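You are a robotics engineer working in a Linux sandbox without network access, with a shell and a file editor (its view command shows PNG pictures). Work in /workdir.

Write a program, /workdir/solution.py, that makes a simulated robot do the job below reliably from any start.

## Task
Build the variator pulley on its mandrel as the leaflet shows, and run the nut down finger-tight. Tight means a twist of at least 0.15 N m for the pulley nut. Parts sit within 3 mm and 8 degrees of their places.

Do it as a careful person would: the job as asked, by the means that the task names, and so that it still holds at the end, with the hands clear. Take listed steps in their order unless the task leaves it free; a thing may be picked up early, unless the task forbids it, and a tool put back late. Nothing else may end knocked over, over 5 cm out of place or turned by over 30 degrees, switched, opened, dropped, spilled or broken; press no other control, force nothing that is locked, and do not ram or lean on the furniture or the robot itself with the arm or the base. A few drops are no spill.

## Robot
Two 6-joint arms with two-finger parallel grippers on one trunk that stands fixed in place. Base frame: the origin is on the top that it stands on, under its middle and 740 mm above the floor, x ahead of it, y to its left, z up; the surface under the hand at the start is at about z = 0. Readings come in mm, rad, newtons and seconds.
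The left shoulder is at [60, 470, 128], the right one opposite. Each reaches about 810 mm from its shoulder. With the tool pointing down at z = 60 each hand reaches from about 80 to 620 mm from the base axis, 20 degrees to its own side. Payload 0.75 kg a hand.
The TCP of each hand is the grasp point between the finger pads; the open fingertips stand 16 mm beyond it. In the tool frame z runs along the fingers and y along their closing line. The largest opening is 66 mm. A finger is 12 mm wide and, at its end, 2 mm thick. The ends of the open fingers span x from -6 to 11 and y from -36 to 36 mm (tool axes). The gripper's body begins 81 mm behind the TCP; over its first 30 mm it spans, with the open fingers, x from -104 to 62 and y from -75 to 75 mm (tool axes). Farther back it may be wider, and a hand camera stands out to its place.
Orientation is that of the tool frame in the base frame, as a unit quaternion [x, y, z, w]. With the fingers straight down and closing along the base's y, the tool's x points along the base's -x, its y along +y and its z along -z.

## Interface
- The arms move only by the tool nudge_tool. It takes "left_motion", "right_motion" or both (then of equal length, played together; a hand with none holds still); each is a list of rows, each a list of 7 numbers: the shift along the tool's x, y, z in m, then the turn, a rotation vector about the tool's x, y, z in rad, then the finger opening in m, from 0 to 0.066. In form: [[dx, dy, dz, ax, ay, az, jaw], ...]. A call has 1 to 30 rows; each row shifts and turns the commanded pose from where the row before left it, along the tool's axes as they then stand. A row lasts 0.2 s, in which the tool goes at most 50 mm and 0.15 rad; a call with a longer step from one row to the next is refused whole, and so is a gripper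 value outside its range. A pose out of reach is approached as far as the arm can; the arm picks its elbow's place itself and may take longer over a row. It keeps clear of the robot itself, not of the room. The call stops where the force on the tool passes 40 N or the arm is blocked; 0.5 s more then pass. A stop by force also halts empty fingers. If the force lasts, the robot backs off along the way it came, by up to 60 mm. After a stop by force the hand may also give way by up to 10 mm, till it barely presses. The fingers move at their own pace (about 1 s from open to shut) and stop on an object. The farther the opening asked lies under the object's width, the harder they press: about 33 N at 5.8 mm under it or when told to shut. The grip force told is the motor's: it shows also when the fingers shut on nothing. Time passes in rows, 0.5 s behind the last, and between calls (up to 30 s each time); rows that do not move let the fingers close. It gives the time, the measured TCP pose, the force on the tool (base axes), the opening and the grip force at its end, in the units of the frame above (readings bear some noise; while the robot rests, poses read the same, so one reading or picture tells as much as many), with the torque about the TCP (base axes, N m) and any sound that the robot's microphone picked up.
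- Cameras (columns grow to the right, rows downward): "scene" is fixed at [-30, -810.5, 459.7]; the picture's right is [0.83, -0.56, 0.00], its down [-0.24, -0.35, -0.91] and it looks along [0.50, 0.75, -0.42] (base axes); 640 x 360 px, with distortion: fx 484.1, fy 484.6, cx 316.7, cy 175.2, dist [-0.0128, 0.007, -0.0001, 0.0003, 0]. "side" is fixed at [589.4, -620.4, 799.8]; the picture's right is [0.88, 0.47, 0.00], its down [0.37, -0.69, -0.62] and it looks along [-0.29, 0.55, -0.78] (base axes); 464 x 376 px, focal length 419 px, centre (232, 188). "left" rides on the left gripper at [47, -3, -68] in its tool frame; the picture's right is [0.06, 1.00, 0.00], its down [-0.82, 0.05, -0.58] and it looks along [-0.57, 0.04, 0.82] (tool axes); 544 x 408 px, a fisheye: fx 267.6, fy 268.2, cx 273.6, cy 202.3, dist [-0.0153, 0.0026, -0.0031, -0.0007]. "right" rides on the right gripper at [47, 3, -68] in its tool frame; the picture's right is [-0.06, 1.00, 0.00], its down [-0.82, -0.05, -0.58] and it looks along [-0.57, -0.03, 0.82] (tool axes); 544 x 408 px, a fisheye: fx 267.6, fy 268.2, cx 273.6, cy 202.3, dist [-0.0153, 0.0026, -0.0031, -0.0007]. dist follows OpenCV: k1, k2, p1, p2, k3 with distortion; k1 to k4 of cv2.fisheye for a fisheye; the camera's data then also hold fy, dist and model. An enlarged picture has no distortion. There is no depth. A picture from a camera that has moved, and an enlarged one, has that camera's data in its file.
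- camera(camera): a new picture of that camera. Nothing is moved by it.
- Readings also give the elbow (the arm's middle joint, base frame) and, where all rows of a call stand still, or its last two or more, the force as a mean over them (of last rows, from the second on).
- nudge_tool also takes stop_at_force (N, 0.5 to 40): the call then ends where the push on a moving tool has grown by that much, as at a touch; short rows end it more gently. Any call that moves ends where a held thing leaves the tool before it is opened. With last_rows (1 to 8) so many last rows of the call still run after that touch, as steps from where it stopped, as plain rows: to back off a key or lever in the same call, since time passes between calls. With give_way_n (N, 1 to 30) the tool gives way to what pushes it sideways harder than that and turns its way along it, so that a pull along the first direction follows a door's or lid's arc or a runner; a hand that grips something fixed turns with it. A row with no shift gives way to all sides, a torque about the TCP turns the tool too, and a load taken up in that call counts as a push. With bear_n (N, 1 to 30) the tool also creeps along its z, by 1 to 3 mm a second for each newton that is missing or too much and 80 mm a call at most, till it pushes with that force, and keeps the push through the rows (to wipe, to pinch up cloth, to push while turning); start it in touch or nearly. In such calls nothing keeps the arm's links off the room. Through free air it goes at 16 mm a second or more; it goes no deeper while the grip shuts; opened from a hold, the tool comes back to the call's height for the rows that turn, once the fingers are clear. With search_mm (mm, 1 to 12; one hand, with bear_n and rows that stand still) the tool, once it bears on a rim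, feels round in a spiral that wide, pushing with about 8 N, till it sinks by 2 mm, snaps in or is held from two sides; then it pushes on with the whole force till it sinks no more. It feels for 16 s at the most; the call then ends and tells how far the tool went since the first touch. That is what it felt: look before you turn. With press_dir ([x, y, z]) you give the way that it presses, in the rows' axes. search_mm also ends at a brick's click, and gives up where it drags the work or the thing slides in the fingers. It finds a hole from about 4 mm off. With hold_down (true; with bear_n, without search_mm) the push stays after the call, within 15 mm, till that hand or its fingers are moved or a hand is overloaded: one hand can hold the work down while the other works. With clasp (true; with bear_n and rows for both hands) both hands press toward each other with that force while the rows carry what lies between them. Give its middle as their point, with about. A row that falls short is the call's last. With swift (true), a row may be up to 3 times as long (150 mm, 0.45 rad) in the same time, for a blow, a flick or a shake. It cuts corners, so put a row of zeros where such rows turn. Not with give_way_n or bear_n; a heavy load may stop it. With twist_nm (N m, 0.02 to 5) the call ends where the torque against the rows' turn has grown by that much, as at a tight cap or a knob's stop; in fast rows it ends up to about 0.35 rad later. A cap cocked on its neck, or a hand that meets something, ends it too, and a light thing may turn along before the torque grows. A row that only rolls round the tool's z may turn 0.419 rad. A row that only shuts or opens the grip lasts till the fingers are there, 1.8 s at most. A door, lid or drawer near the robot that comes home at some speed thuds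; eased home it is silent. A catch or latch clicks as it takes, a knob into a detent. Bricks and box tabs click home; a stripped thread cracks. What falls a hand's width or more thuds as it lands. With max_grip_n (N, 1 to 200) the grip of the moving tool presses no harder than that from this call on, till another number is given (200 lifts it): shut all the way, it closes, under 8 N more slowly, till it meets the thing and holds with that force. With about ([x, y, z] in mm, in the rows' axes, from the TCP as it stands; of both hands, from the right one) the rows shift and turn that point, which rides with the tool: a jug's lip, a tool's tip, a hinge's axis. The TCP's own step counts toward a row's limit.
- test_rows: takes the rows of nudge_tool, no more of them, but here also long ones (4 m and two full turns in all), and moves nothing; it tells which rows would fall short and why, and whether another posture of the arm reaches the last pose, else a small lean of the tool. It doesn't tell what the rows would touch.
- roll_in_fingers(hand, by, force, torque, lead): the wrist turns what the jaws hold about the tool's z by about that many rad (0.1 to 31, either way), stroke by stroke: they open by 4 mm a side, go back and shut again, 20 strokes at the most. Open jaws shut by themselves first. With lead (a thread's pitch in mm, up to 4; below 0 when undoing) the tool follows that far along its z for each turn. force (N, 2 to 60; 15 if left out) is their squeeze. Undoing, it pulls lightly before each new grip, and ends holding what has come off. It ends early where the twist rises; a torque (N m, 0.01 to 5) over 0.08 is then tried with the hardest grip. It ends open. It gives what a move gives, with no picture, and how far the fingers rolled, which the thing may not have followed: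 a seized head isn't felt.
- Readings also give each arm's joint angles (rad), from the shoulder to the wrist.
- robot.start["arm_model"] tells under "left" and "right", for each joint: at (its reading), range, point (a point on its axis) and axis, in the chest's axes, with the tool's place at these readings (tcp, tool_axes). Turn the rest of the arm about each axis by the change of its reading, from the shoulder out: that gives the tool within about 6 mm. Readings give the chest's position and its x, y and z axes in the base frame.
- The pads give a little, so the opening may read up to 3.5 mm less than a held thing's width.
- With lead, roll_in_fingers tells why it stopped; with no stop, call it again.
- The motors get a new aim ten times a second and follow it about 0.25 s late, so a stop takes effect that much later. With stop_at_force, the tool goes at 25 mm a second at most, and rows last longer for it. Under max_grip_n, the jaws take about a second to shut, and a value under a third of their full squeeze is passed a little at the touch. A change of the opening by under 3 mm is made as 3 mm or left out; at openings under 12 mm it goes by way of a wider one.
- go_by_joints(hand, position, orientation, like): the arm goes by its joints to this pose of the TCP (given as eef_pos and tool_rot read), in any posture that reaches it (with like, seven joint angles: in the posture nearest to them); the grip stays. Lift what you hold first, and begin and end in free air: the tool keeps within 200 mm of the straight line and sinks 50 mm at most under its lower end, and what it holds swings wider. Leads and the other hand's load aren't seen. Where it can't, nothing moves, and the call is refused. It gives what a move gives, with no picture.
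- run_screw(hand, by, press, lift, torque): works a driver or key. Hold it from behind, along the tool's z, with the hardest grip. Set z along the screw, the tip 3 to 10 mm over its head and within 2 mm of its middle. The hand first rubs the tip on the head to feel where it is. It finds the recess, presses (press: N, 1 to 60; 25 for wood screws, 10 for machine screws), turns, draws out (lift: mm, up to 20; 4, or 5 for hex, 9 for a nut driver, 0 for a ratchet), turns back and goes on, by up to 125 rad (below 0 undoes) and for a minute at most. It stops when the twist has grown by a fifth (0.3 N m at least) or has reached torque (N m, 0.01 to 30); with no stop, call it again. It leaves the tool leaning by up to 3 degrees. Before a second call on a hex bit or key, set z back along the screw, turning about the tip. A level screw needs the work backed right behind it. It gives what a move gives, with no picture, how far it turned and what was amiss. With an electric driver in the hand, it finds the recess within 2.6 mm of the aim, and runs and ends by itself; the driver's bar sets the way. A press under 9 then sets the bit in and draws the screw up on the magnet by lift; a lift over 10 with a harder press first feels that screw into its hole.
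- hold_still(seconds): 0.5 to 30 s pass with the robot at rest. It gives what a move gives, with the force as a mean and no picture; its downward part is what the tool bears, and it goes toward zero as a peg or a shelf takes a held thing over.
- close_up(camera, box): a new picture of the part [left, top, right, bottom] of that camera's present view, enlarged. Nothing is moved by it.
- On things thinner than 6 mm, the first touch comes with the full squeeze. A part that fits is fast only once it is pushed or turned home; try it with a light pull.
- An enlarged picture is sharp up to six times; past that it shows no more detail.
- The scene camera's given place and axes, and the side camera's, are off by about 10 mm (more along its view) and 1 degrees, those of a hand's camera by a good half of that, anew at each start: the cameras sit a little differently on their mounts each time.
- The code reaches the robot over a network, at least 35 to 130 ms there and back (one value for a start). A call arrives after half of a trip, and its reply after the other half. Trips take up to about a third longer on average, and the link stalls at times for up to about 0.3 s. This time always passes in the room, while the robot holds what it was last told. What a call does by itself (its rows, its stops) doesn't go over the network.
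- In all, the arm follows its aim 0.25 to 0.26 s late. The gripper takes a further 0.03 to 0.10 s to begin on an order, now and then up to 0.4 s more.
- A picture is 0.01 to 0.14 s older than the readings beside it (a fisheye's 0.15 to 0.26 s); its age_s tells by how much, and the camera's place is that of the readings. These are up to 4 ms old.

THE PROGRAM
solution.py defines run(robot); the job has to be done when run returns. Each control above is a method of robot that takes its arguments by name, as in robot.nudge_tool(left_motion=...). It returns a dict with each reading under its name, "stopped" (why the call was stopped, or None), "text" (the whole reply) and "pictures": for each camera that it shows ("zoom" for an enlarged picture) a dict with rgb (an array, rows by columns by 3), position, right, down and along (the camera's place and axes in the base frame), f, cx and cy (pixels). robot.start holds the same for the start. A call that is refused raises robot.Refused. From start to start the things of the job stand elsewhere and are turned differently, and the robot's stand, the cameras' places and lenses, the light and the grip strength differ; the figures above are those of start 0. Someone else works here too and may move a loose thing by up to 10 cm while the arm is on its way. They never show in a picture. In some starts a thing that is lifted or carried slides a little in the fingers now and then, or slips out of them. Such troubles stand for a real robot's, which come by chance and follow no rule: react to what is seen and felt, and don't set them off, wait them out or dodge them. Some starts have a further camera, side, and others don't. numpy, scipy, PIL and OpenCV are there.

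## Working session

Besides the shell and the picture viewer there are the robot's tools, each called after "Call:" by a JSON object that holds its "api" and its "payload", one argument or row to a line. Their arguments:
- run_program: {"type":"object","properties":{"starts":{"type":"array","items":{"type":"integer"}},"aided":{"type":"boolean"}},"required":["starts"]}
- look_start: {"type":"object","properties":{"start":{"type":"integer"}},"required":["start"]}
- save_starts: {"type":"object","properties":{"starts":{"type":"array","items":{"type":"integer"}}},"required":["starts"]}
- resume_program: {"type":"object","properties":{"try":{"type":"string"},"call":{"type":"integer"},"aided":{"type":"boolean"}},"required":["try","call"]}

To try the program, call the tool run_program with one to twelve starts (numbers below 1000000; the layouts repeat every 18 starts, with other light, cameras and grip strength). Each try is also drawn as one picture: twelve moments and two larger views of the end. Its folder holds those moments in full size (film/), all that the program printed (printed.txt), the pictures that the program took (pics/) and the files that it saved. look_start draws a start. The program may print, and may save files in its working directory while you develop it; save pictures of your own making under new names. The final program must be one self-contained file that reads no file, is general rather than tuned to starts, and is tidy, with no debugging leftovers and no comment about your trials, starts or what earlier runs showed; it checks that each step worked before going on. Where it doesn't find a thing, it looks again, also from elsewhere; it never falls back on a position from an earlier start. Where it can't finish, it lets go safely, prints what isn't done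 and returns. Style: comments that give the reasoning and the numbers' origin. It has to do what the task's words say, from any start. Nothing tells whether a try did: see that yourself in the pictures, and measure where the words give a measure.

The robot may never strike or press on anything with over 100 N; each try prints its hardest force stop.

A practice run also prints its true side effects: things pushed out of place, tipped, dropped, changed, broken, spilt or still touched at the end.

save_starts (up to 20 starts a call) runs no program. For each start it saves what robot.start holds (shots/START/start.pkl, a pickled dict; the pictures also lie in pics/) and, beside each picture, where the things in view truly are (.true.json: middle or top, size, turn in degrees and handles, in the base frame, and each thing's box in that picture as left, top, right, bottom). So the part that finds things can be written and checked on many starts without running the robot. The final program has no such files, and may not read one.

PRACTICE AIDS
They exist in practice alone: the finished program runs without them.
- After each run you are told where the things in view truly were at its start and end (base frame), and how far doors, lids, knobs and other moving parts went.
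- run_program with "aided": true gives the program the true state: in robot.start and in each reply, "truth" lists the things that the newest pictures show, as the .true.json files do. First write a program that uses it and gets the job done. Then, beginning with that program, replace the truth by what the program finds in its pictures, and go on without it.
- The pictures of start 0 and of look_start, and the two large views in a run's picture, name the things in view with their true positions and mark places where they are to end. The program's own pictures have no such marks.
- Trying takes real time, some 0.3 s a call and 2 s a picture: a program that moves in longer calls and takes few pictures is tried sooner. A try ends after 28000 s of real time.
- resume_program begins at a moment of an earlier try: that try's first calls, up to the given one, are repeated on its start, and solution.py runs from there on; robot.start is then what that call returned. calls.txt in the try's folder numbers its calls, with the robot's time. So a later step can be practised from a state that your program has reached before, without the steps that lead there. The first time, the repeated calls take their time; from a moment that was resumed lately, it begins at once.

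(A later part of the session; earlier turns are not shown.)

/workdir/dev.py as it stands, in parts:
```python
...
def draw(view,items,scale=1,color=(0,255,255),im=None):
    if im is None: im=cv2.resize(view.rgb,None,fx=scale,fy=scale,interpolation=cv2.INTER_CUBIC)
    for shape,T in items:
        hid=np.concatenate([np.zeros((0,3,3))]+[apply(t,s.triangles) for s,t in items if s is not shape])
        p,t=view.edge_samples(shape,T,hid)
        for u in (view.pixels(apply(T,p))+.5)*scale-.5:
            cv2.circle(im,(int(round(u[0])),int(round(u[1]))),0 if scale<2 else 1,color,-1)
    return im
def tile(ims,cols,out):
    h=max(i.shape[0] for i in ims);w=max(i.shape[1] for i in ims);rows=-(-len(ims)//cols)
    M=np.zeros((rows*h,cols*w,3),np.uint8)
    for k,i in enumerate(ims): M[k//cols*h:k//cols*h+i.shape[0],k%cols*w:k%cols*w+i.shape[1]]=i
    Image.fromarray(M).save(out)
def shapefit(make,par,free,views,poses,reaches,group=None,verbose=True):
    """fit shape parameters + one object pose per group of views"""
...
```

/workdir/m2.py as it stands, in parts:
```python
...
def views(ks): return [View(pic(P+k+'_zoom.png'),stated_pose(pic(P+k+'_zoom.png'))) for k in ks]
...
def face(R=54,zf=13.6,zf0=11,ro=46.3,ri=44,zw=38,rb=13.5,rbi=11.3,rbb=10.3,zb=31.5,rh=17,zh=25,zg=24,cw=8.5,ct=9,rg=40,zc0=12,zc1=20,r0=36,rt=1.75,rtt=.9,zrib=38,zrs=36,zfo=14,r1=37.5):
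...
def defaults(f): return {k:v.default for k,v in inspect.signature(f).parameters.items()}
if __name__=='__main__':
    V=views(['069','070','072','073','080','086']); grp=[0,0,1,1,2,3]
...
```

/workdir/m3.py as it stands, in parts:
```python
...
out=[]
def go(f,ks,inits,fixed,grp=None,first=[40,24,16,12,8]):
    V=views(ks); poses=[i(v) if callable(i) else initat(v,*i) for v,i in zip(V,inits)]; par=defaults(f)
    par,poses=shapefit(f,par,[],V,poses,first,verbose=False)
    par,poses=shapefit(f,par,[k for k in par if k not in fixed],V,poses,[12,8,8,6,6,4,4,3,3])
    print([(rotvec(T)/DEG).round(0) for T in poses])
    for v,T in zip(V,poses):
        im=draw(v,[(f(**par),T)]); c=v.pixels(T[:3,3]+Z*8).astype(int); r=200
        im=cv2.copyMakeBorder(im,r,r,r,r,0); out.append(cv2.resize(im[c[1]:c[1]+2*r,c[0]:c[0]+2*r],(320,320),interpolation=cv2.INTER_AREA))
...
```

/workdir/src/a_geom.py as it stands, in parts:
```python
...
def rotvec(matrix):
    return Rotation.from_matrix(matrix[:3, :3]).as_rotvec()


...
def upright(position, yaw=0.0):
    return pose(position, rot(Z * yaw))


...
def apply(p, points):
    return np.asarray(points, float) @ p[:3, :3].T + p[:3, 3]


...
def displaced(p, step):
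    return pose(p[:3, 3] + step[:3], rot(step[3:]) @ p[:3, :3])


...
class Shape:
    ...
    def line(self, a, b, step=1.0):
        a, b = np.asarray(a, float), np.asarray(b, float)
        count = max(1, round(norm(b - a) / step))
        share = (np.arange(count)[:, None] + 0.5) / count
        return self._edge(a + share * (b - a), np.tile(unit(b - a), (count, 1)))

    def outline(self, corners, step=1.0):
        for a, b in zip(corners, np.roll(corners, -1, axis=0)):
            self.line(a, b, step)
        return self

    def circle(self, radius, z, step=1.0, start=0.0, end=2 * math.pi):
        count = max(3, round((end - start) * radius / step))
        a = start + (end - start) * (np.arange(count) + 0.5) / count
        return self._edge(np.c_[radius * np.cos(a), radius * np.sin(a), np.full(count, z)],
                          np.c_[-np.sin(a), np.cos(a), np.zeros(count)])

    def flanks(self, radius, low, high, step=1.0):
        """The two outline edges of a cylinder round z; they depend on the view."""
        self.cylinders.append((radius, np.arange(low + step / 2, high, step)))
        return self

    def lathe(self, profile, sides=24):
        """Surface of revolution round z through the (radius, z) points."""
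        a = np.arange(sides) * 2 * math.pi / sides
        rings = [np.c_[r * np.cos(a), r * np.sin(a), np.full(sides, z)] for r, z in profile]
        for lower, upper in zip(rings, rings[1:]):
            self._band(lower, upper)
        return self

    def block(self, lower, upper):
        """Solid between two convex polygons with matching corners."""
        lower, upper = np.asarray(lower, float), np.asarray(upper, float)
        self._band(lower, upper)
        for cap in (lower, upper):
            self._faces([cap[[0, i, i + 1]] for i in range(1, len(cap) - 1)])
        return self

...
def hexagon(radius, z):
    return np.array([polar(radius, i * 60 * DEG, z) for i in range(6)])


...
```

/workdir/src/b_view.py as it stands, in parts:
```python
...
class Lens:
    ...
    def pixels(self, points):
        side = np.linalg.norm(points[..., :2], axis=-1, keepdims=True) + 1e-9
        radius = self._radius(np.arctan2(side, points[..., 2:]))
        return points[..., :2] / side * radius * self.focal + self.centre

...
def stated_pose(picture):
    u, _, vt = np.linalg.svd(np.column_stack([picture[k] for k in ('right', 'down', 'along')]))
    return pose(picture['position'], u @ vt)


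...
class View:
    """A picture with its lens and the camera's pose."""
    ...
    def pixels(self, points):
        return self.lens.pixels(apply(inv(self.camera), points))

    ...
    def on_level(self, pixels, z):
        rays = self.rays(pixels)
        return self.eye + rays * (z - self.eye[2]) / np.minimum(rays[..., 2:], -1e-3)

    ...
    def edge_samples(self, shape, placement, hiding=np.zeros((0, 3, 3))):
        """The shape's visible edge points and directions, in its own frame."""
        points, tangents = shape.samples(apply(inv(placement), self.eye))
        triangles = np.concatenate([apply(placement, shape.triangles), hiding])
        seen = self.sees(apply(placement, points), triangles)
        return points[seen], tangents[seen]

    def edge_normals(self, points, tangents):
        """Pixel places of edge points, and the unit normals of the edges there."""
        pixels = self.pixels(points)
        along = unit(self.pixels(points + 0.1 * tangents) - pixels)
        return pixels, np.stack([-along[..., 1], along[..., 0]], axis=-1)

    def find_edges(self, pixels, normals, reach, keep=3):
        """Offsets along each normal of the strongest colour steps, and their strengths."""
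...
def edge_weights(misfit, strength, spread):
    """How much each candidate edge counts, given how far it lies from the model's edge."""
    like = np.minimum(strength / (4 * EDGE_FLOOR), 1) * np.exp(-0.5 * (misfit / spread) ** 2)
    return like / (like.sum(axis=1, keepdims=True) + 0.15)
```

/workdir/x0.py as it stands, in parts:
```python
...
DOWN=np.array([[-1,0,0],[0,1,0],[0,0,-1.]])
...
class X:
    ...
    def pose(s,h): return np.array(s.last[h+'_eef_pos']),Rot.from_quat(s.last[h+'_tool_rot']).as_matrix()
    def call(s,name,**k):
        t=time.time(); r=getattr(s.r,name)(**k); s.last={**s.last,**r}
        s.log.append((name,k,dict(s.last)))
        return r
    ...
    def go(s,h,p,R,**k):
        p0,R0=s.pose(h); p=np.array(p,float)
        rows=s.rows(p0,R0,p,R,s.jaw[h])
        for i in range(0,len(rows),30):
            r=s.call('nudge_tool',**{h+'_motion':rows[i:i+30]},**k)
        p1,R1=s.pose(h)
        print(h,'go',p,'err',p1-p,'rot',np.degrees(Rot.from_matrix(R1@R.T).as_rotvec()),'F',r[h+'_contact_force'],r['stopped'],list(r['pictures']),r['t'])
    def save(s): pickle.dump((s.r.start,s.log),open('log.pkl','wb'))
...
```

View /workdir/v/a.png

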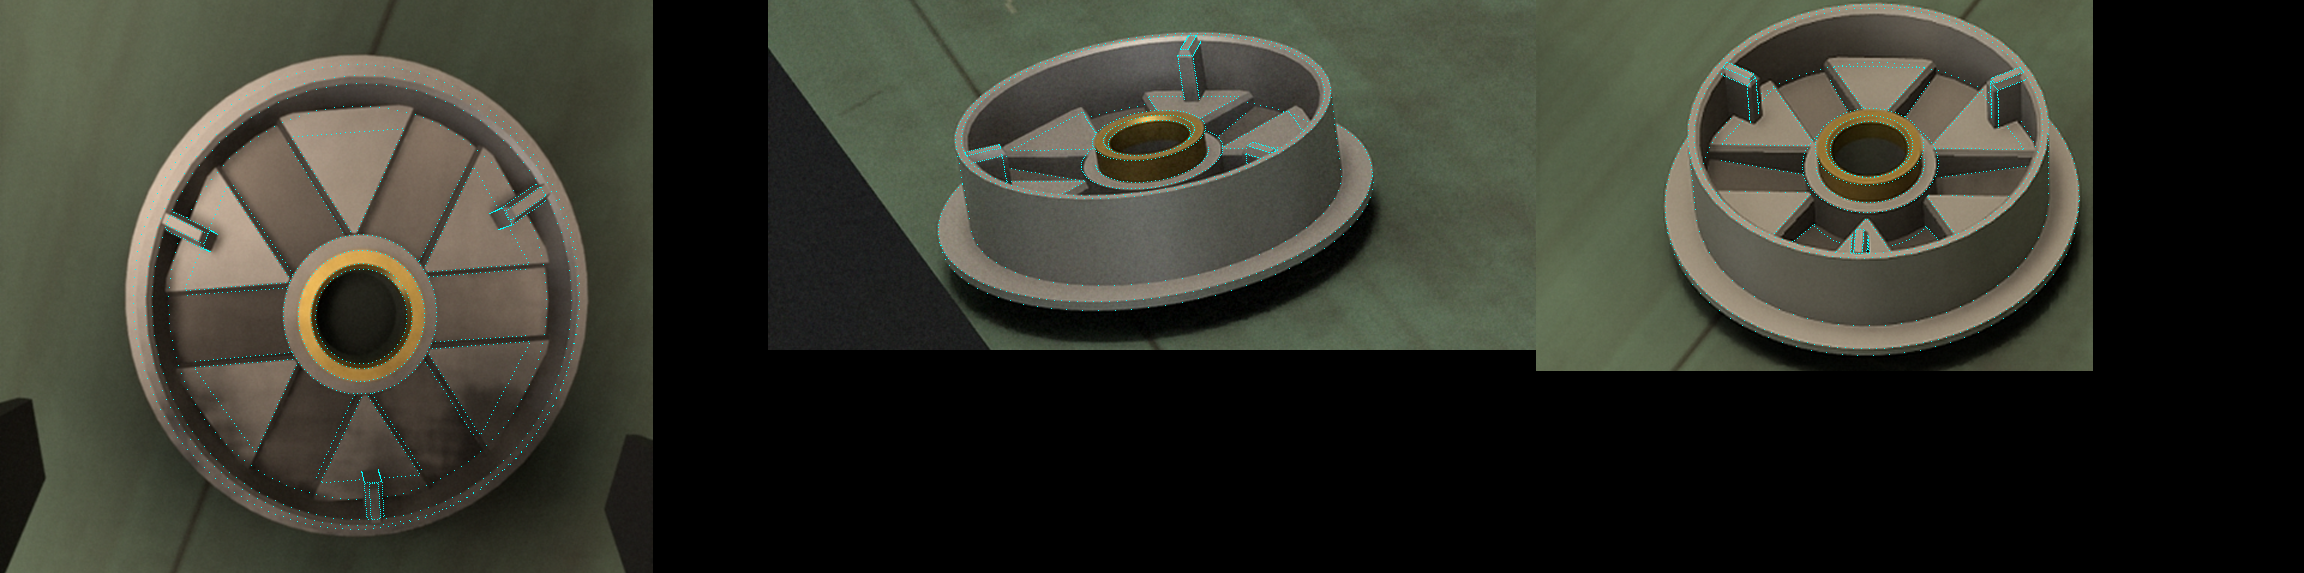

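View /workdir/v/b.png

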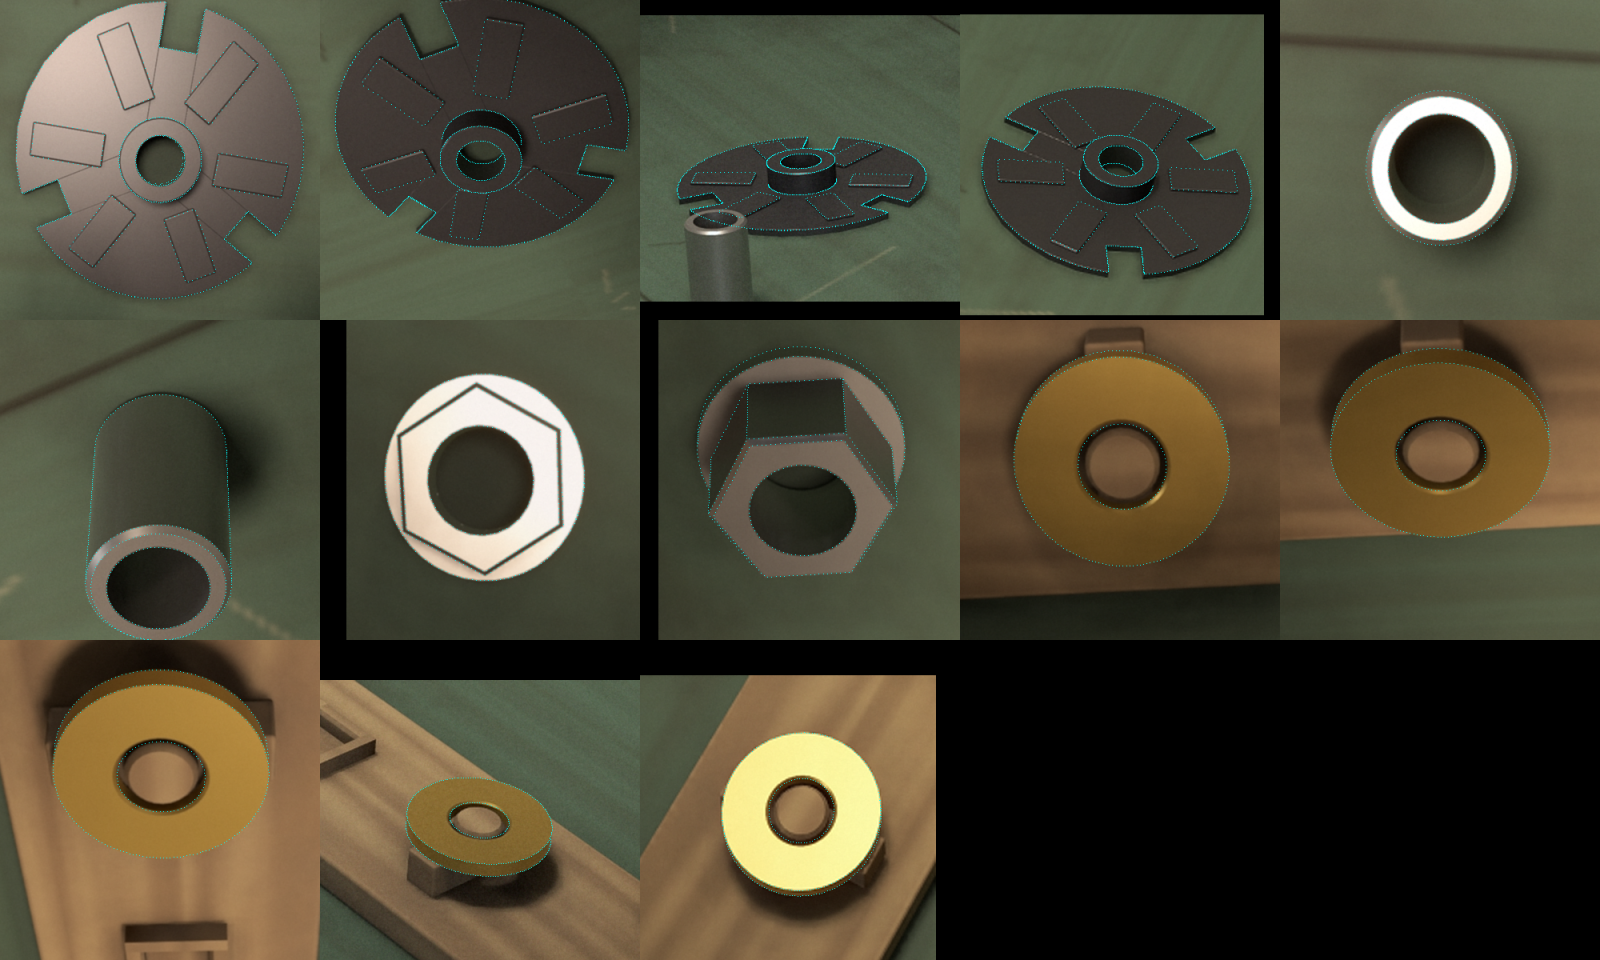

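```bash
cd /workdir; cat > m4.py <<'E'
from m3 import *
import m3
V=views(['069','070','072','073','080','086']); grp=[0,0,1,1,2,3]
poses=[pose(p,rot(np.array(r)*DEG)) for p,r in [([165.64,40.14,5.76],[1.05,-0.79,57.29]),([165.46,40.4,5.36],[1.22,-0.54,57.23]),([155.66,19.31,3.87],[0.07,0.43,57.75]),([182.84,24.68,19.11],[0.05,-0.04,56.64])]]
par={**defaults(face),'zf':13.28,'zf0':10.75,'ro':47,'ri':44.6,'rb':13.97,'rbi':11.19,'rbb':10.15,'zb':31.32,'rh':17.54,'zh':25.02,'zg':22.64,'cw':7.62,'ct':8.61,'rg':42.3,'zc0':11.91,'zc1':18.45,'r0':36.43,'rt':2.01,'rtt':1.07,'zrib':38.01,'zrs':36.12,'zfo':13.23,'r1':36.21}
par,poses=shapefit(face,par,[k for k in par if k not in('R','zw')],V,poses,[4,4,3,3,3,2,2],grp)
im=[draw(V[i],[(face(**par),poses[grp[i]])],1.3)[60:-30] for i in (0,5)]
q=1/.8;w=1/.9
go(plate,['059','062','081','087'],[((225*q,259*q),10.5,54),((226*q,256*q),10.5,54),((275*w,165*w),10.5,54),((255*w,164*w),10.5,54)],['R','t']);m3.out.clear()
def gi(px,yaw,z0): return (px,z0+20,yaw,z0)
go(guide,['015','022','025','027','030','035','037','082','083','088'],[gi((150*q,225*q),106,10),gi((187*q,255*q),106,10),gi((155*q,272*q),153,8),gi((152*q,228*q),153,8),gi((172*q,225*q),153,8),gi((150*q,262*q),93,8),gi((168*q,283*q),93,8),gi((255*w,125*w),93,8),gi((266*w,115*w),153,8),gi((268*w,141*w),93,8)],['H','hy','hx'],first=[30,20,16,12,8])
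def ri(px):
    return lambda v: pose(v.on_level(np.array(px,float),17),rot(Y*90*DEG))
go(roller,['047','049','083'],[ri((146*q,238*q)),ri((166*q,172*q)),ri((85*w,105*w))],['R'])
tile(m3.out,5,'v/b.png'); tile(im,2,'v/a.png')
E
python3 m4.py
cat x0.py > solution.py; cat >> solution.py <<'E'
def run(robot):
    x=X(robot); rs=np.random.RandomState(1)
    T=[t for t in robot.start['truth'] if t['name']=='roller weight']
    c=np.mean([t['centre'] for t in T],0); M=np.array([c[0]+88,c[1]+200,45])
    for h,sg in(('left',1),('right',-1)):
        p,R=x.pose(h); x.go(h,[300,sg*430,260],DOWN)
    for h,sg in(('left',1),('right',-1)):
        for w in (.066,.04,.02):
            x.jaw[h]=w; x.call('nudge_tool',**{h+'_motion':[[0,0,0,0,0,0,w]]})
            x.call('close_up',camera=h,box=[160,90,384,300]); x.call('camera',camera=h)
        x.jaw[h]=.066
        az=np.degrees(np.arctan2(M[1]-sg*470,M[0]-60))
        for i in range(22):
            yaw=az+[0,0,0,0,0,40,80,120,120,80,40,0,-40,-80,-120,-120,-80,-40,0,0,0,0][i]
            tilt=rs.uniform(-12,12); d=rs.uniform(200,300)
            if abs(yaw)>70: d=max(d,250)
            o=np.r_[rs.uniform(-50,20),rs.uniform(-60,60),0]
            x.view(h,M+o,d,yaw,tilt,12); x.zoom(h,M,100)
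        x.go(h,[300,sg*430,260],DOWN)
    x.save()
E
```

```text
match 0.72 rms 0.48 {'zf': (13.55, 0.03), 'zf0': (11.03, 0.05), 'ro': (46.22, 0.01), 'ri': (42.99, 0.01), 'rb': (13.47, 0.01), 'rbi': (10.79, 0.01), 'rbb': (9.8, 0.01), 'zb': (31.46, 0.02), 'rh': (16.95, 0.01), 'zh': (24.71, 0.03), 'zg': (22.8, 0.03), 'cw': (7.35, 0.01), 'ct': (8.31, 0.0), 'rg': (41.79, 0.01), 'zc0': (12.9, 0.06), 'zc1': (18.89, 0.05), 'r0': (35.12, 0.02), 'rt': (1.94, 0.01), 'rtt': (1.03, 0.01), 'zrib': (38.14, 0.03), 'zrs': (36.21, 0.04), 'zfo': (13.61, 0.05), 'r1': (34.82, 0.03)}
match 0.75 rms 0.66 {'nw': (5.73, 0.01), 'nr': (31.14, 0.01), 'rh': (12.08, 0.01), 'zh': (10.74, 0.02), 'rb': (7.17, 0.01), 'p0': (17.46, 0.02), 'p1': (38.71, 0.02), 'pw': (5.1, 0.01), 'zp': (3.99, 0.02)}
[array([ 2., -0., 54.]), array([ 1.,  0., 54.]), array([ 0.,  0., 55.]), array([ 0.,  0., 54.])]
match 0.76 rms 0.58 {'zh': (9.9, 0.02), 'ly': (5.11, 0.01), 'sy': (2.28, 0.01), 'sx': (-1.48, 0.01), 'zs': (12.93, 0.02), 'c': (3.82, 0.15), 'cz': (1.87, 0.03), 'lx0': (-5.54, 0.02), 'lx1': (5.5, 0.01)}
[array([ -2.,   0., 105.]), array([ -1.,  -1., 105.]), array([ -0.,   1., 151.]), array([ -1.,   2., 151.]), array([  0.,   3., 151.]), array([-1.,  1., 92.]), array([-0., -0., 93.]), array([ 0., -0., 94.]), array([ -5.,  -6., 149.]), array([-1., -0., 92.])]
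match 0.79 rms 0.46 {'h': (7.02, 0.01), 'c': (0.8, 0.01), 'rc': (6.64, 0.01), 'rk': (3.05, 0.02)}
[array([ 2., 90., -1.]), array([ 1., 89., -2.]), array([-0., 91.,  0.])]
```

View /workdir/v/b.png

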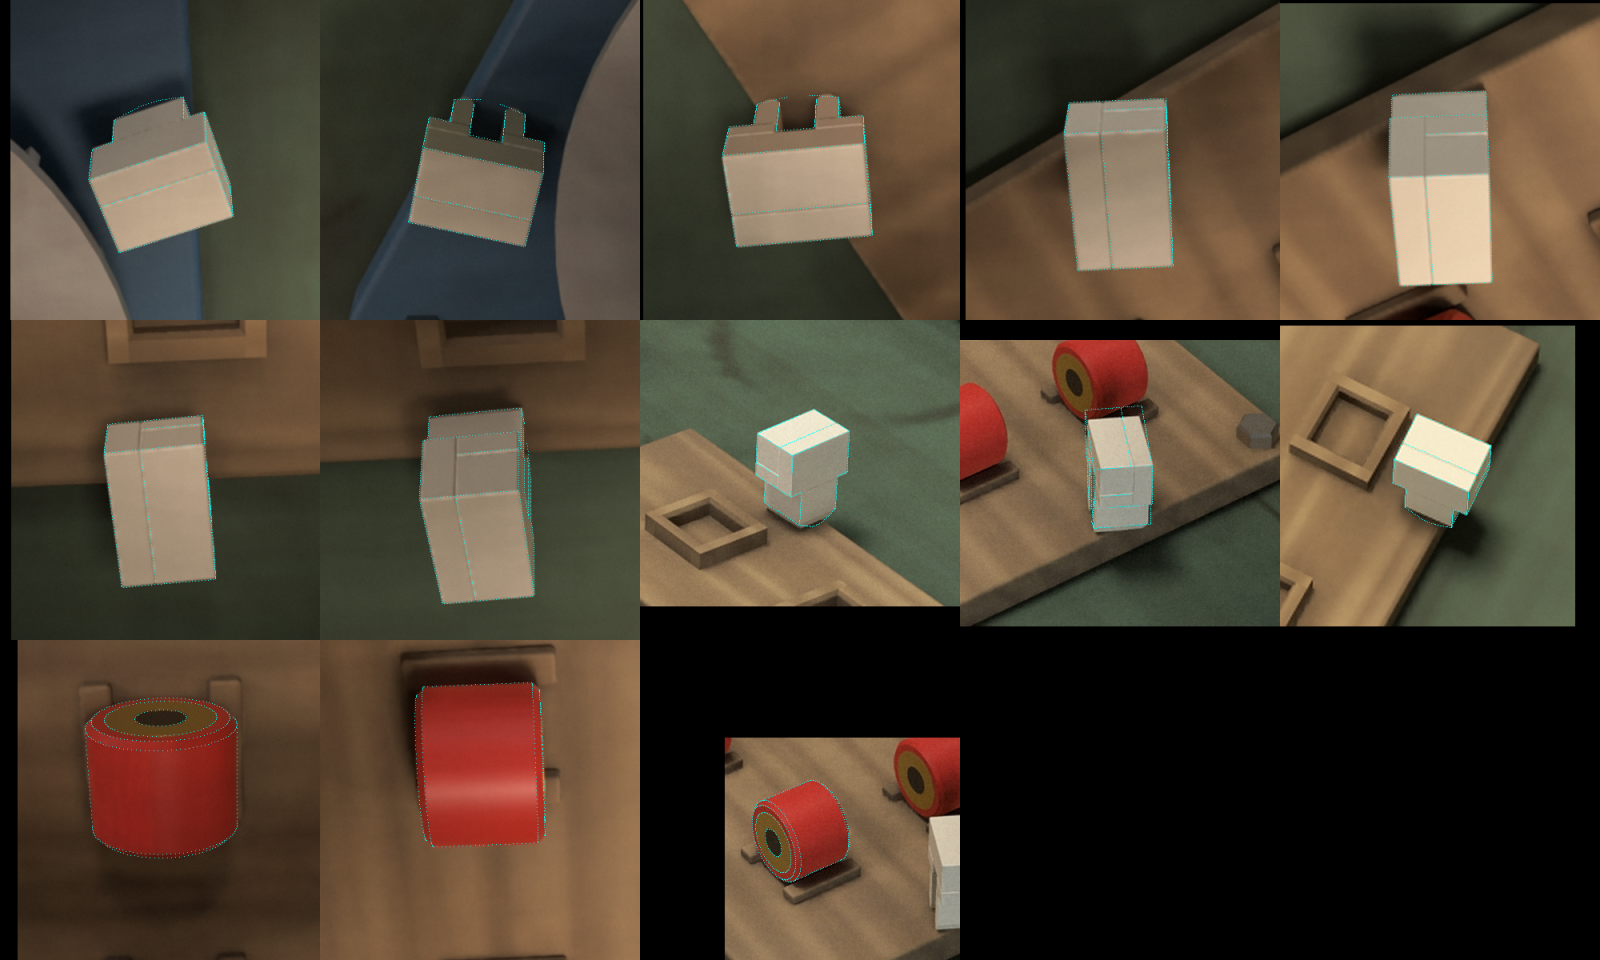

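Call:
{"api": "run_program", "payload": {
  "starts": [0,5,10],
  "aided": true
}}

```text
start 0: the program ran to its end; ended at 90 s after 110 calls; force stops 0; side effects: none; picture: runs/006_start0/film.png
truly, at the start (base frame, mm): steel bush middle [361.0, 151.0, 17.0], turned 87.0 degrees; sliding pulley face middle [159.0, 35.0, 19.0], turned 27.0 degrees; ramp plate middle [429.0, 235.0, 5.0], turned 24.0 degrees; roller weight middle [291.0, -270.0, 17.0], turned -90.0 degrees; roller weight middle [291.0, -315.0, 17.0], turned -91.0 degrees; roller weight middle [291.0, -360.0, 17.0], turned -90.0 degrees; roller weight middle [329.0, -270.0, 17.0], turned -90.0 degrees; roller weight middle [329.0, -315.0, 17.0], turned -90.0 degrees; roller weight middle [329.0, -360.0, 17.0], turned -90.0 degrees; slide guide middle [330.0, -139.0, 20.0], turned 106.0 degrees; slide guide middle [439.0, -263.0, 18.0], turned 93.0 degrees; slide guide middle [309.0, -392.0, 18.0], turned 153.0 degrees; thick washer middle [417.0, -394.0, 18.0], turned -90.0 degrees; pulley nut middle [217.0, -189.0, 7.0], turned -30.0 degrees; leaflet middle [623.0, -153.0, 133.0], turned -88.0 degrees
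truly, at the end (base frame, mm): steel bush middle [361.0, 151.0, 17.0], turned 87.0 degrees; sliding pulley face middle [159.0, 35.0, 19.0], turned 27.0 degrees; ramp plate middle [429.0, 235.0, 5.0], turned 24.0 degrees; roller weight middle [291.0, -270.0, 17.0], turned -90.0 degrees; roller weight middle [291.0, -315.0, 17.0], turned -91.0 degrees; roller weight middle [291.0, -360.0, 17.0], turned -90.0 degrees; roller weight middle [329.0, -270.0, 17.0], turned -90.0 degrees; roller weight middle [329.0, -315.0, 17.0], turned -90.0 degrees; roller weight middle [329.0, -360.0, 17.0], turned -90.0 degrees; slide guide middle [330.0, -139.0, 20.0], turned 106.0 degrees; slide guide middle [439.0, -263.0, 18.0], turned 93.0 degrees; slide guide middle [309.0, -392.0, 18.0], turned 153.0 degrees; thick washer middle [417.0, -394.0, 18.0], turned -90.0 degrees; pulley nut middle [217.0, -189.0, 7.0], turned -30.0 degrees
35.45 -187.23  213.01] err [-1.35  3.93 -4.81] rot [-0.63  0.56  0.26] F [7.4, 8.2, 4.3] None [] 45.6
right go [ 329.76 -117.82  220.45] err [ 2.24 -1.78  5.85] rot [ 0.43 -0.63  0.05] F [-8.1, -10.1, -6.0] None [] 47.3
right go [ 364.67 -177.41  205.24] err [ 1.03  2.11 -6.24] rot [-0.51  0.83 -0.35] F [9.8, 9.2, 2.9] None [] 49.0
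right go [330.06 -80.82 225.33] err [-1.56 -2.18  9.27] rot [ 0.63 -0.67  0.15] F [-8.9, -13.1, -8.3] None [] 51.0
right go [ 354.02 -212.15  257.7 ] err [-1.22  1.05 -7.4 ] rot [-0.18  0.75 -0.  ] F [5.0, 3.5, 0.5] None [] 53.1
right go [ 366.15 -106.05  232.75] err [ 0.85 -1.75  5.85] rot [ 0.27 -0.68  0.07] F [-6.1, -7.2, -4.3] None [] 55.5
right go [ 442.   -173.35  251.95] err [ -0.3    0.05 -10.75] rot [-0.71  1.33 -0.37] F [2.6, 2.2, -2.3] None [] 57.8
right go [ 429.83 -166.36  193.48] err [ 0.67  2.06 14.22] rot [ 1.21 -1.97  0.41] F [-1.3, -0.7, 1.9] None [] 59.5
right go [401.55 -96.87 216.59] err [-0.75 -0.33 -4.39] rot [-0.46  0.91  0.13] F [-10.6, -13.0, -7.1] None [] 61.9
right go [ 382.69 -134.37  196.95] err [ 1.01 -0.13 -7.45] rot [-0.89  0.62  0.23] F [10.2, 9.8, 3.5] None [] 64.2
right go [ 383.48 -167.95  163.49] err [2.72 1.25 9.01] rot [ 1.36 -1.13 -0.1 ] F [2.6, 1.1, 2.1] None [] 66.5
right go [381.5  -87.06 201.41] err [ 0.6  -2.74 -2.11] rot [-0.52  0.07 -0.17] F [-11.1, -12.4, -6.6] None [] 68.9
right go [ 324.35 -141.06  174.37] err [-2.05  3.26 -7.37] rot [-0.4   0.81 -0.11] F [7.6, 9.3, 2.2] None [] 71.2
right go [342.42 -11.31 194.33] err [ -4.02 -15.09   3.97] rot [1.47 0.29 4.96] F [-3.4, -6.1, -1.8] None [] 73.2
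right go [341.22 -13.27 208.21] err [  1.88   0.47 -11.91] rot [-1.42  0.49 -0.39] F [11.9, 17.6, 5.3] None [] 74.7
right go [336.4  -65.24 180.76] err [-1.1  -0.16 -0.26] rot [ 0.14  0.12 -0.27] F [9.1, 14.7, 4.4] None [] 77.0
right go [340.67 -80.08 206.16] err [ 2.73 -2.32  1.14] rot [ 0.63  0.11 -0.16] F [8.5, 12.7, 3.9] None [] 79.3
right go [ 343.25 -123.86  199.9 ] err [-2.35  2.86  2.9 ] rot [ 0.04 -0.23  0.09] F [8.5, 9.5, 3.4] None [] 81.7
right go [ 318.86 -151.7   156.85] err [ 1.34 -0.8   1.05] rot [0.23 0.22 0.27] F [6.3, 9.1, 2.1] None [] 83.2
right go [337.01 -88.76 215.54] err [-0.21 -3.14  6.06] rot [ 0.42 -0.75  0.01] F [-7.8, -10.1, -6.1] None [] 84.9
right go [ 357.06 -114.69  197.42] err [ 1.94  2.99 -8.42] rot [-0.88  0.45 -0.35] F [9.7, 12.7, 3.1] None [] 86.4
right go [ 300. -430.  260.] err [-0.3 -2.3  0.2] rot [ 1.6  -0.23  0.34] F [7.1, 1.2, 3.1] None [] 90.0

start 5: the program ran to its end; ended at 103 s after 110 calls; force stops 0; side effects: none; picture: runs/006_start5/film.png
truly, at the start (base frame, mm): steel bush middle [164.0, -11.0, 17.0], turned -43.0 degrees; sliding pulley face middle [201.0, 183.0, 19.0], turned 79.0 degrees; ramp plate middle [435.0, 355.0, 5.0], turned 119.0 degrees; roller weight middle [241.0, -120.0, 17.0], turned -90.0 degrees; roller weight middle [241.0, -165.0, 17.0], turned -90.0 degrees; roller weight middle [241.0, -210.0, 17.0], turned -90.0 degrees; roller weight middle [279.0, -120.0, 17.0], turned -90.0 degrees; roller weight middle [279.0, -165.0, 17.0], turned -90.0 degrees; roller weight middle [279.0, -210.0, 17.0], turned -90.0 degrees; slide guide middle [406.0, 205.0, 10.0], turned -109.0 degrees; slide guide middle [513.0, -269.0, 10.0], turned 111.0 degrees; slide guide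 middle [367.0, 178.0, 10.0], turned 55.0 degrees; thick washer middle [367.0, -244.0, 18.0], turned -90.0 degrees; pulley nut middle [201.0, 45.0, 7.0], turned 65.0 degrees; leaflet middle [584.0, 40.0, 133.0], turned -90.0 degrees
truly, at the end (base frame, mm): steel bush middle [164.0, -11.0, 17.0], turned -43.0 degrees; sliding pulley face middle [201.0, 183.0, 19.0], turned 79.0 degrees; ramp plate middle [435.0, 355.0, 5.0], turned 119.0 degrees; roller weight middle [241.0, -120.0, 17.0], turned -90.0 degrees; roller weight middle [241.0, -165.0, 17.0], turned -90.0 degrees; roller weight middle [241.0, -210.0, 17.0], turned -90.0 degrees; roller weight middle [279.0, -120.0, 17.0], turned -90.0 degrees; roller weight middle [279.0, -165.0, 17.0], turned -90.0 degrees; roller weight middle [279.0, -210.0, 17.0], turned -90.0 degrees; slide guide middle [406.0, 205.0, 10.0], turned -109.0 degrees; slide guide middle [513.0, -269.0, 10.0], turned 111.0 degrees; slide guide middle [367.0, 178.0, 10.0], turned 55.0 degrees; thick washer middle [367.0, -244.0, 18.0], turned -90.0 degrees; pulley nut middle [201.0, 45.0, 7.0], turned 65.0 degrees
[ -1.65  -0.94 -11.68] rot [-1.59  1.07  0.21] F [3.1, 5.1, -2.3] None [] 67.5
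right go [282.32  30.   219.81] err [  4.08 -36.1    8.59] rot [ 6.13 -3.32  0.35] F [-2.4, -5.9, -2.1] None [] 69.0
right go [324.92 -35.1  204.75] err [  0.98   1.5  -13.05] rot [-1.74  0.9  -0.31] F [9.3, 16.0, 4.8] None [] 70.6
right go [282.74  66.87 224.7 ] err [ 26.46 -66.87 -11.  ] rot [ 8.22 -4.75  0.37] F [1.3, 3.1, 3.4] None [] 71.9
right go [314.28 -61.96 257.1 ] err [  3.22   4.66 -10.  ] rot [-1.24  0.53 -0.5 ] F [10.3, 15.5, 6.0] None [] 74.0
right go [318.87  46.11 232.1 ] err [ -3.87 -87.81  24.  ] rot [  4.5    2.34 -32.73] F [-2.6, -3.1, -1.3] None [] 75.2
right go [393.36 -15.07 251.33] err [-77.06 -25.73   1.47] rot [  0.37   0.35 -69.17] F [-1.4, -0.3, 1.2] None [] 76.2
right go [381.81   0.81 193.08] err [-49.61 -34.01  34.52] rot [ -9.07 -11.99 -53.64] F [5.0, 7.1, -0.6] None [] 77.5
right go [354.53  55.69 215.96] err [-23.03 -89.99  18.64] rot [  3.17   5.73 -13.98] F [-2.2, -3.5, -2.9] None [] 78.5
right go [348.36  16.55 196.51] err [-0.26  2.95 -6.61] rot [-0.57  0.23  0.63] F [2.7, 5.1, -1.5] None [] 80.5
right go [337.24 -20.5  162.95] err [ 0.66  0.7  -3.85] rot [ 0.34  0.19 -0.15] F [7.9, 13.9, 2.1] None [] 82.8
right go [332.32  59.14 200.8 ] err [  4.18 -61.14 -20.  ] rot [ 3.7  -4.2  29.43] F [-1.9, -4.4, -0.3] None [] 84.0
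right go [271.94   3.86 173.83] err [ -1.84   2.54 -11.73] rot [-0.97  0.45 -0.21] F [8.3, 18.6, 3.5] None [] 87.0
right go [287.13 112.53 161.4 ] err [-10.13 -75.33  15.5 ] rot [ 6.34  5.77 27.15] F [-1.0, -2.9, 0.7] None [] 88.3
right go [291.19 117.21 162.37] err [-13.79 -79.41  -0.97] rot [-3.95 -1.87 26.68] F [4.4, 8.5, 0.5] None [] 89.3
right go [283.77  79.33 180.21] err [ -6.87 -41.33 -19.11] rot [ -3.11  -3.15 -13.05] F [2.0, 4.1, -1.5] None [] 90.2
right go [294.2   54.76 205.71] err [-17.1  -18.66 -33.11] rot [ -0.37   4.82 -49.53] F [-0.8, -3.0, -0.4] None [] 91.2
right go [304.33  17.87 199.44] err [ 0.47  1.33 -9.64] rot [-0.63  0.31  0.07] F [9.2, 19.4, 5.6] None [] 94.8
right go [276.46  -7.   156.42] err [2.24 2.1  3.18] rot [0.23 0.   0.29] F [5.5, 10.7, 1.1] None [] 96.4
right go [293.77  56.04 214.98] err [ -5.07 -27.94 -13.78] rot [ 4.3  -2.57  0.21] F [-3.3, -7.6, -2.6] None [] 97.6
right go [312.97  30.89 196.87] err [-24.57  -2.29   4.13] rot [ 3.85 -2.19  0.21] F [-4.0, -8.5, -2.8] None [] 98.8
right go [ 300. -430.  260.] err [-3.9 -4.6 -6.4] rot [ 0.8   0.34 -0.11] F [5.5, 1.0, 1.7] None [] 103.2

start 10: the program ran to its end; ended at 99 s after 110 calls; force stops 0; side effects: none; picture: runs/006_start10/film.png
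truly, at the start (base frame, mm): steel bush middle [141.0, 44.0, 17.0], turned -116.0 degrees; sliding pulley face middle [211.0, 287.0, 19.0], turned 23.0 degrees; ramp plate middle [224.0, 496.0, 5.0], turned 143.0 degrees; roller weight middle [143.0, -70.0, 17.0], turned -89.0 degrees; roller weight middle [141.0, -115.0, 17.0], turned -90.0 degrees; roller weight middle [141.0, -160.0, 17.0], turned -90.0 degrees; roller weight middle [179.0, -70.0, 17.0], turned -90.0 degrees; roller weight middle [179.0, -115.0, 17.0], turned -90.0 degrees; roller weight middle [179.0, -160.0, 17.0], turned -90.0 degrees; slide guide middle [295.0, -290.0, 10.0], turned 61.0 degrees; slide guide middle [109.0, 5.0, 10.0], turned -174.0 degrees; slide guide middle [336.0, 130.0, 10.0], turned 162.0 degrees; thick washer middle [271.0, -171.0, 10.0], turned -97.0 degrees; pulley nut middle [330.0, -36.0, 7.0], turned 128.0 degrees; leaflet middle [484.0, 90.0, 133.0], turned -90.0 degrees
truly, at the end (base frame, mm): steel bush middle [141.0, 44.0, 17.0], turned -116.0 degrees; sliding pulley face middle [211.0, 287.0, 19.0], turned 23.0 degrees; ramp plate middle [224.0, 496.0, 5.0], turned 143.0 degrees; roller weight middle [143.0, -70.0, 17.0], turned -89.0 degrees; roller weight middle [141.0, -115.0, 17.0], turned -90.0 degrees; roller weight middle [141.0, -160.0, 17.0], turned -90.0 degrees; roller weight middle [179.0, -70.0, 17.0], turned -90.0 degrees; roller weight middle [179.0, -115.0, 17.0], turned -90.0 degrees; roller weight middle [179.0, -160.0, 17.0], turned -90.0 degrees; slide guide middle [295.0, -290.0, 10.0], turned 61.0 degrees; slide guide middle [109.0, 5.0, 10.0], turned -174.0 degrees; slide guide middle [336.0, 130.0, 10.0], turned 162.0 degrees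; thick washer middle [271.0, -171.0, 10.0], turned -97.0 degrees; pulley nut middle [330.0, -36.0, 7.0], turned 128.0 degrees; leaflet middle [484.0, 90.0, 133.0], turned -90.0 degrees
 -12.23] rot [-1.68  0.56  0.03] F [5.0, 17.2, 4.6] None [] 65.6
right go [188.28  77.14 220.39] err [  8.92 -46.44   0.11] rot [ 6.15 -2.01  0.35] F [-1.9, -5.4, -1.4] None [] 66.9
right go [237.63   8.86 205.4 ] err [ 0.07  0.94 -9.6 ] rot [-1.2   0.49 -0.31] F [5.4, 15.1, 4.1] None [] 68.5
right go [188.82 113.94 225.28] err [ 32.48 -74.74  -9.88] rot [ 9.49 -3.4   0.37] F [-1.0, -6.0, -0.8] None [] 69.8
right go [226.1   -9.23 257.74] err [  2.2    1.83 -11.54] rot [-1.14  0.63 -0.49] F [6.4, 19.9, 7.1] None [] 71.9
right go [223.08 101.22 232.69] err [   5.22 -102.02   23.61] rot [  4.4    3.59 -36.6 ] F [-0.5, -4.3, -1.0] None [] 72.8
right go [293.1   45.24 251.96] err [-62.5  -45.94   3.74] rot [  0.93   0.68 -72.47] F [0.2, -0.8, 1.0] None [] 73.8
right go [280.91  68.05 193.75] err [-47.81 -61.95  53.95] rot [ -6.29 -14.56 -64.71] F [-1.9, -4.0, 0.8] None [] 74.9
right go [258.9  111.1  216.55] err [ -25.5  -103.4    25.75] rot [  2.65   4.24 -25.1 ] F [1.3, 2.5, 0.0] None [] 75.8
right go [264.25  70.45 197.18] err [-28.45 -58.85  43.52] rot [-10.38  -5.12  13.65] F [-1.4, -3.7, 0.5] None [] 76.8
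right go [237.19  10.04 208.31] err [  0.31   3.06 -12.01] rot [-0.91  0.56 -0.16] F [6.6, 19.0, 5.3] None [] 79.4
right go [235.34 103.   201.39] err [  3.46 -74.2    6.41] rot [ 4.21 -3.14 31.77] F [-1.0, -2.3, 1.7] None [] 80.7
right go [170.07  46.13 174.44] err [ 6.03  0.07 -6.94] rot [-0.98  0.56  9.67] F [4.3, 17.0, 2.3] None [] 83.2
right go [176.85 155.32 162.04] err [  -0.75 -109.22    5.66] rot [ 4.39 12.47 49.35] F [4.6, 15.8, 1.8] None [] 84.2
right go [185.63 163.2  162.97] err [  -9.53 -117.1     4.93] rot [-0.79  0.81 49.67] F [2.9, 15.1, 2.9] None [] 85.1
right go [181.8  121.27 180.82] err [ -5.6  -75.37 -12.82] rot [-1.    0.28  9.68] F [3.1, 15.0, 1.9] None [] 86.0
right go [201.03  90.19 206.37] err [-24.93 -44.29 -38.17] rot [ -3.44   8.64 -30.33] F [3.5, 13.9, 2.4] None [] 87.0
right go [217.64  61.21 200.64] err [-1.14 -2.11 12.86] rot [ 0.95 -0.26 -0.34] F [-3.8, -15.0, -6.0] None [] 89.9
right go [177.42  15.01 198.19] err [ 1.98  1.79 -9.29] rot [-1.11  0.36  0.39] F [4.2, 15.6, 3.5] None [] 91.6
right go [203.42 101.44 215.6 ] err [-14.22 -40.74  -0.5 ] rot [ 6.06 -2.15  0.26] F [-2.1, -6.1, 0.1] None [] 93.0
right go [220.13  72.74 208.66] err [-29.93 -12.54   6.04] rot [ 5.32 -1.77  0.1 ] F [1.5, 1.0, 2.4] None [] 93.9
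right go [ 300. -430.  260.] err [-0.7 -0.6 -5. ] rot [ 0.34  1.03 -0.11] F [1.0, 0.5, -2.4] None [] 98.6
```

```bash
ls /workdir/runs
```

```text
002_start0
003_start0
004_start0
005_start0
006_start0
006_start10
006_start5
```

```bash
cd /workdir; cat > src/c_parts.py <<'E'


# --------------------------------------------------------------------------
# The parts, as measured from enlarged pictures. Each has z along its axis
# (or up, as it is built in) and its origin at the middle of its foot.
# --------------------------------------------------------------------------

def mandrel_base():
    shape = Shape().box((-64, -74, 0), (64, 74, 9))
    bolt = Shape().block(hexagon(4.2, 10), hexagon(4.2, 13.5)).outline(hexagon(4.2, 13.5), 1.4)
    for sx, sy in itertools.product((-1, 1), repeat=2):
        shape.add(bolt, upright((sx * 53, sy * 63, 0), 90 * DEG))
    for side in (-1, 1):
        shape.line((side * 64.6, -62, 9.3), (side * 64.6, 62, 9.3), 3)
        shape.line((-52, side * 74.8, 9.3), (52, side * 74.8, 9.3), 3)
    shape.lathe([(0, 29.3), (56, 29.3), (56, 32.2), (6.85, 44.4), (6.85, 86.6), (5.95, 87.6),
                 (5.95, 100.4), (4.9, 101.9), (0, 101.9)], 32)
    shape.circle(56, 32.2, 2.5).circle(56, 29.3, 5).circle(6.85, 44.4).circle(4.9, 101.9, 0.6)
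    return shape.flanks(6.85, 46, 86).flanks(5.95, 89, 100, 0.7)
E
cat > c1.py <<'E'
from dev import *
import sys
def load(run):
    return pickle.load(open(f'runs/{run}/log.pkl','rb'))
def fit6(v,sh,T,reaches):
    for reach in reaches:
        P,Tn=v.edge_samples(sh,T)
        px,nr=v.edge_normals(apply(T,P),Tn@T[:3,:3].T); off,st=v.find_edges(px,nr,reach)
        J=np.column_stack([np.sum((v.pixels(apply(displaced(T,d*1e-4),P))-px)*nr,1)/1e-4 for d in np.eye(6)]); x=np.zeros(6)
        for sp in [reach/2,reach/2,reach/3,reach/3,reach/4,reach/4]:
            sp=max(sp,.7); w=edge_weights(off-(J@x)[:,None],st,sp); ws=w.sum(1)
            x=np.linalg.solve(J.T@(J*ws[:,None])/sp**2+np.diag([.01,.01,.1,3000,3000,3000]),J.T@(w*off).sum(1)/sp**2)
        T=displaced(T,x)
    return T,ws.mean(),np.linalg.inv(J.T@(J*ws[:,None]))
if __name__=='__main__':
  sh=mandrel_base()
  for run in ['006_start0','006_start5','006_start10']:
    st,log=load(run); out=[]
    T=[t for t in st['truth'] if t['name']=='roller weight']; c=np.mean([t['centre'] for t in T],0); M=np.array([c[0]+88,c[1]+200,0])
    for i,(n,k,r) in enumerate(log):
        if n=='close_up' and k['box']!=[160,90,384,300]:
            p=r['pictures']['zoom']; v=View(p,stated_pose(p))
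            best=None
            for dx,dy in [(0,0),(10,0),(-10,0),(0,10),(0,-10),(12,12),(-12,12),(12,-12),(-12,-12)]:
                try: b=fit6(v,sh,upright(M+[dx,dy,3]),[30,20,12,8,4,3,2,2])
                except Exception as e: continue
                if best is None or b[1]>best[1]: best=b
                if best[1]>.72: break
            if best is None: continue
            out.append((k['camera'],r,v.camera,*best))
            if run=='006_start0' and i<60: print(k['camera'],round(best[1],2),best[0][:3,3],rotvec(best[0])/DEG,np.array(r[k['camera']+'_joint angles']))
    pickle.dump((st,[(h,{a:b for a,b in r.items() if a!='pictures'},C,T,m,cov) for h,r,C,T,m,cov in out]),open(f'cal_{run}.pkl','wb')); print(run,len(out),sum(o[4]>.65 for o in out))
E
time python3 c1.py
```

```text
left 0.8 [ 394.29 -100.63    0.99] [1.13 0.01 0.52] [ 1.09  0.83  0.    0.25 -0.02  2.04  0.21]
left 0.8 [ 393.67 -102.2     0.31] [1.03 0.1  0.47] [ 1.09  0.85  0.    0.25 -0.02  2.02  0.2 ]
left 0.8 [ 393.37 -100.51    0.61] [1.03 0.11 0.52] [ 1.09  0.85  0.    0.23 -0.02  2.02  0.19]
left 0.81 [ 393.87 -101.86    1.29] [1.05 0.15 0.43] [ 1.11  0.73  0.    0.48 -0.01  1.83  0.07]
left 0.82 [392.51 -99.21  -0.9 ] [1.34 0.3  0.49] [ 1.11  0.83  0.    0.26 -0.01  1.94  0.06]
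left 0.81 [ 393.24 -100.4     0.86] [1.04 0.12 0.51] [ 1.12  0.83  0.    0.25 -0.01  1.94  0.06]
left 0.81 [ 393.12 -100.61    0.9 ] [1.06 0.16 0.49] [ 1.12  0.84  0.    0.24 -0.01  1.95  0.07]
left 0.81 [ 392.71 -100.78    0.65] [1.   0.21 0.51] [ 1.12  0.84  0.    0.25 -0.01  1.94  0.09]
left 0.81 [ 393.35 -100.42    0.79] [1.05 0.08 0.53] [ 1.12  0.84  0.    0.25 -0.01  1.94  0.11]
left 0.81 [ 393.34 -100.63    0.61] [1.05 0.08 0.49] [ 1.12  0.84  0.    0.24 -0.01  1.95  0.13]
left 0.81 [ 394.09 -101.98    3.74] [ 0.7  -0.08  0.52] [ 1.12  0.84  0.    0.24 -0.01  1.95  0.13]
left 0.81 [ 393.84 -101.15    1.83] [ 0.83 -0.01  0.51] [ 1.12  0.85  0.    0.23 -0.01  1.96  0.13]
left 0.8 [ 392.09 -100.35   -0.07] [1.03 0.26 0.46] [ 1.1   0.87  0.    0.22  0.    1.95 -0.  ]
left 0.81 [ 390.22 -101.23    0.07] [0.93 0.4  0.11] [ 1.1   0.86  0.    0.22  0.    1.95 -0.02]
left 0.8 [392.73 -99.49   0.69] [1.02 0.2  0.5 ] [ 1.1   0.87  0.    0.22  0.01  1.95 -0.04]
left 0.8 [ 392.25 -100.33   -0.05] [0.99 0.21 0.47] [ 1.1   0.87  0.    0.22  0.01  1.95 -0.06]
left 0.8 [ 392.65 -100.49   -1.31] [1.01 0.38 0.53] [ 1.09  0.88  0.    0.2   0.02  1.95 -0.08]
left 0.8 [ 392.04 -100.14   -4.67] [1.31 0.42 0.46] [ 1.09  0.9   0.    0.21  0.02  1.95 -0.09]
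left 0.79 [391.89 -99.81  -1.17] [1.24 0.39 0.44] [ 1.09  0.89  0.    0.24  0.02  1.93 -0.09]
left 0.8 [ 392.47 -100.95    0.58] [1.05 0.3  0.44] [ 1.09  0.89  0.    0.24  0.02  1.93 -0.09]
left 0.8 [ 392.41 -100.89    0.52] [1.05 0.29 0.45] [ 1.09  0.88  0.    0.24  0.02  1.93 -0.09]
left 0.81 [ 392.85 -101.9     0.56] [1.12 0.32 0.38] [ 1.04  0.65  0.    0.57 -0.    1.82 -0.01]
006_start0 44 43
006_start5 44 32
006_start10 44 44
real	1m12.189s
user	2m3.268s
sys	0m2.332s
```

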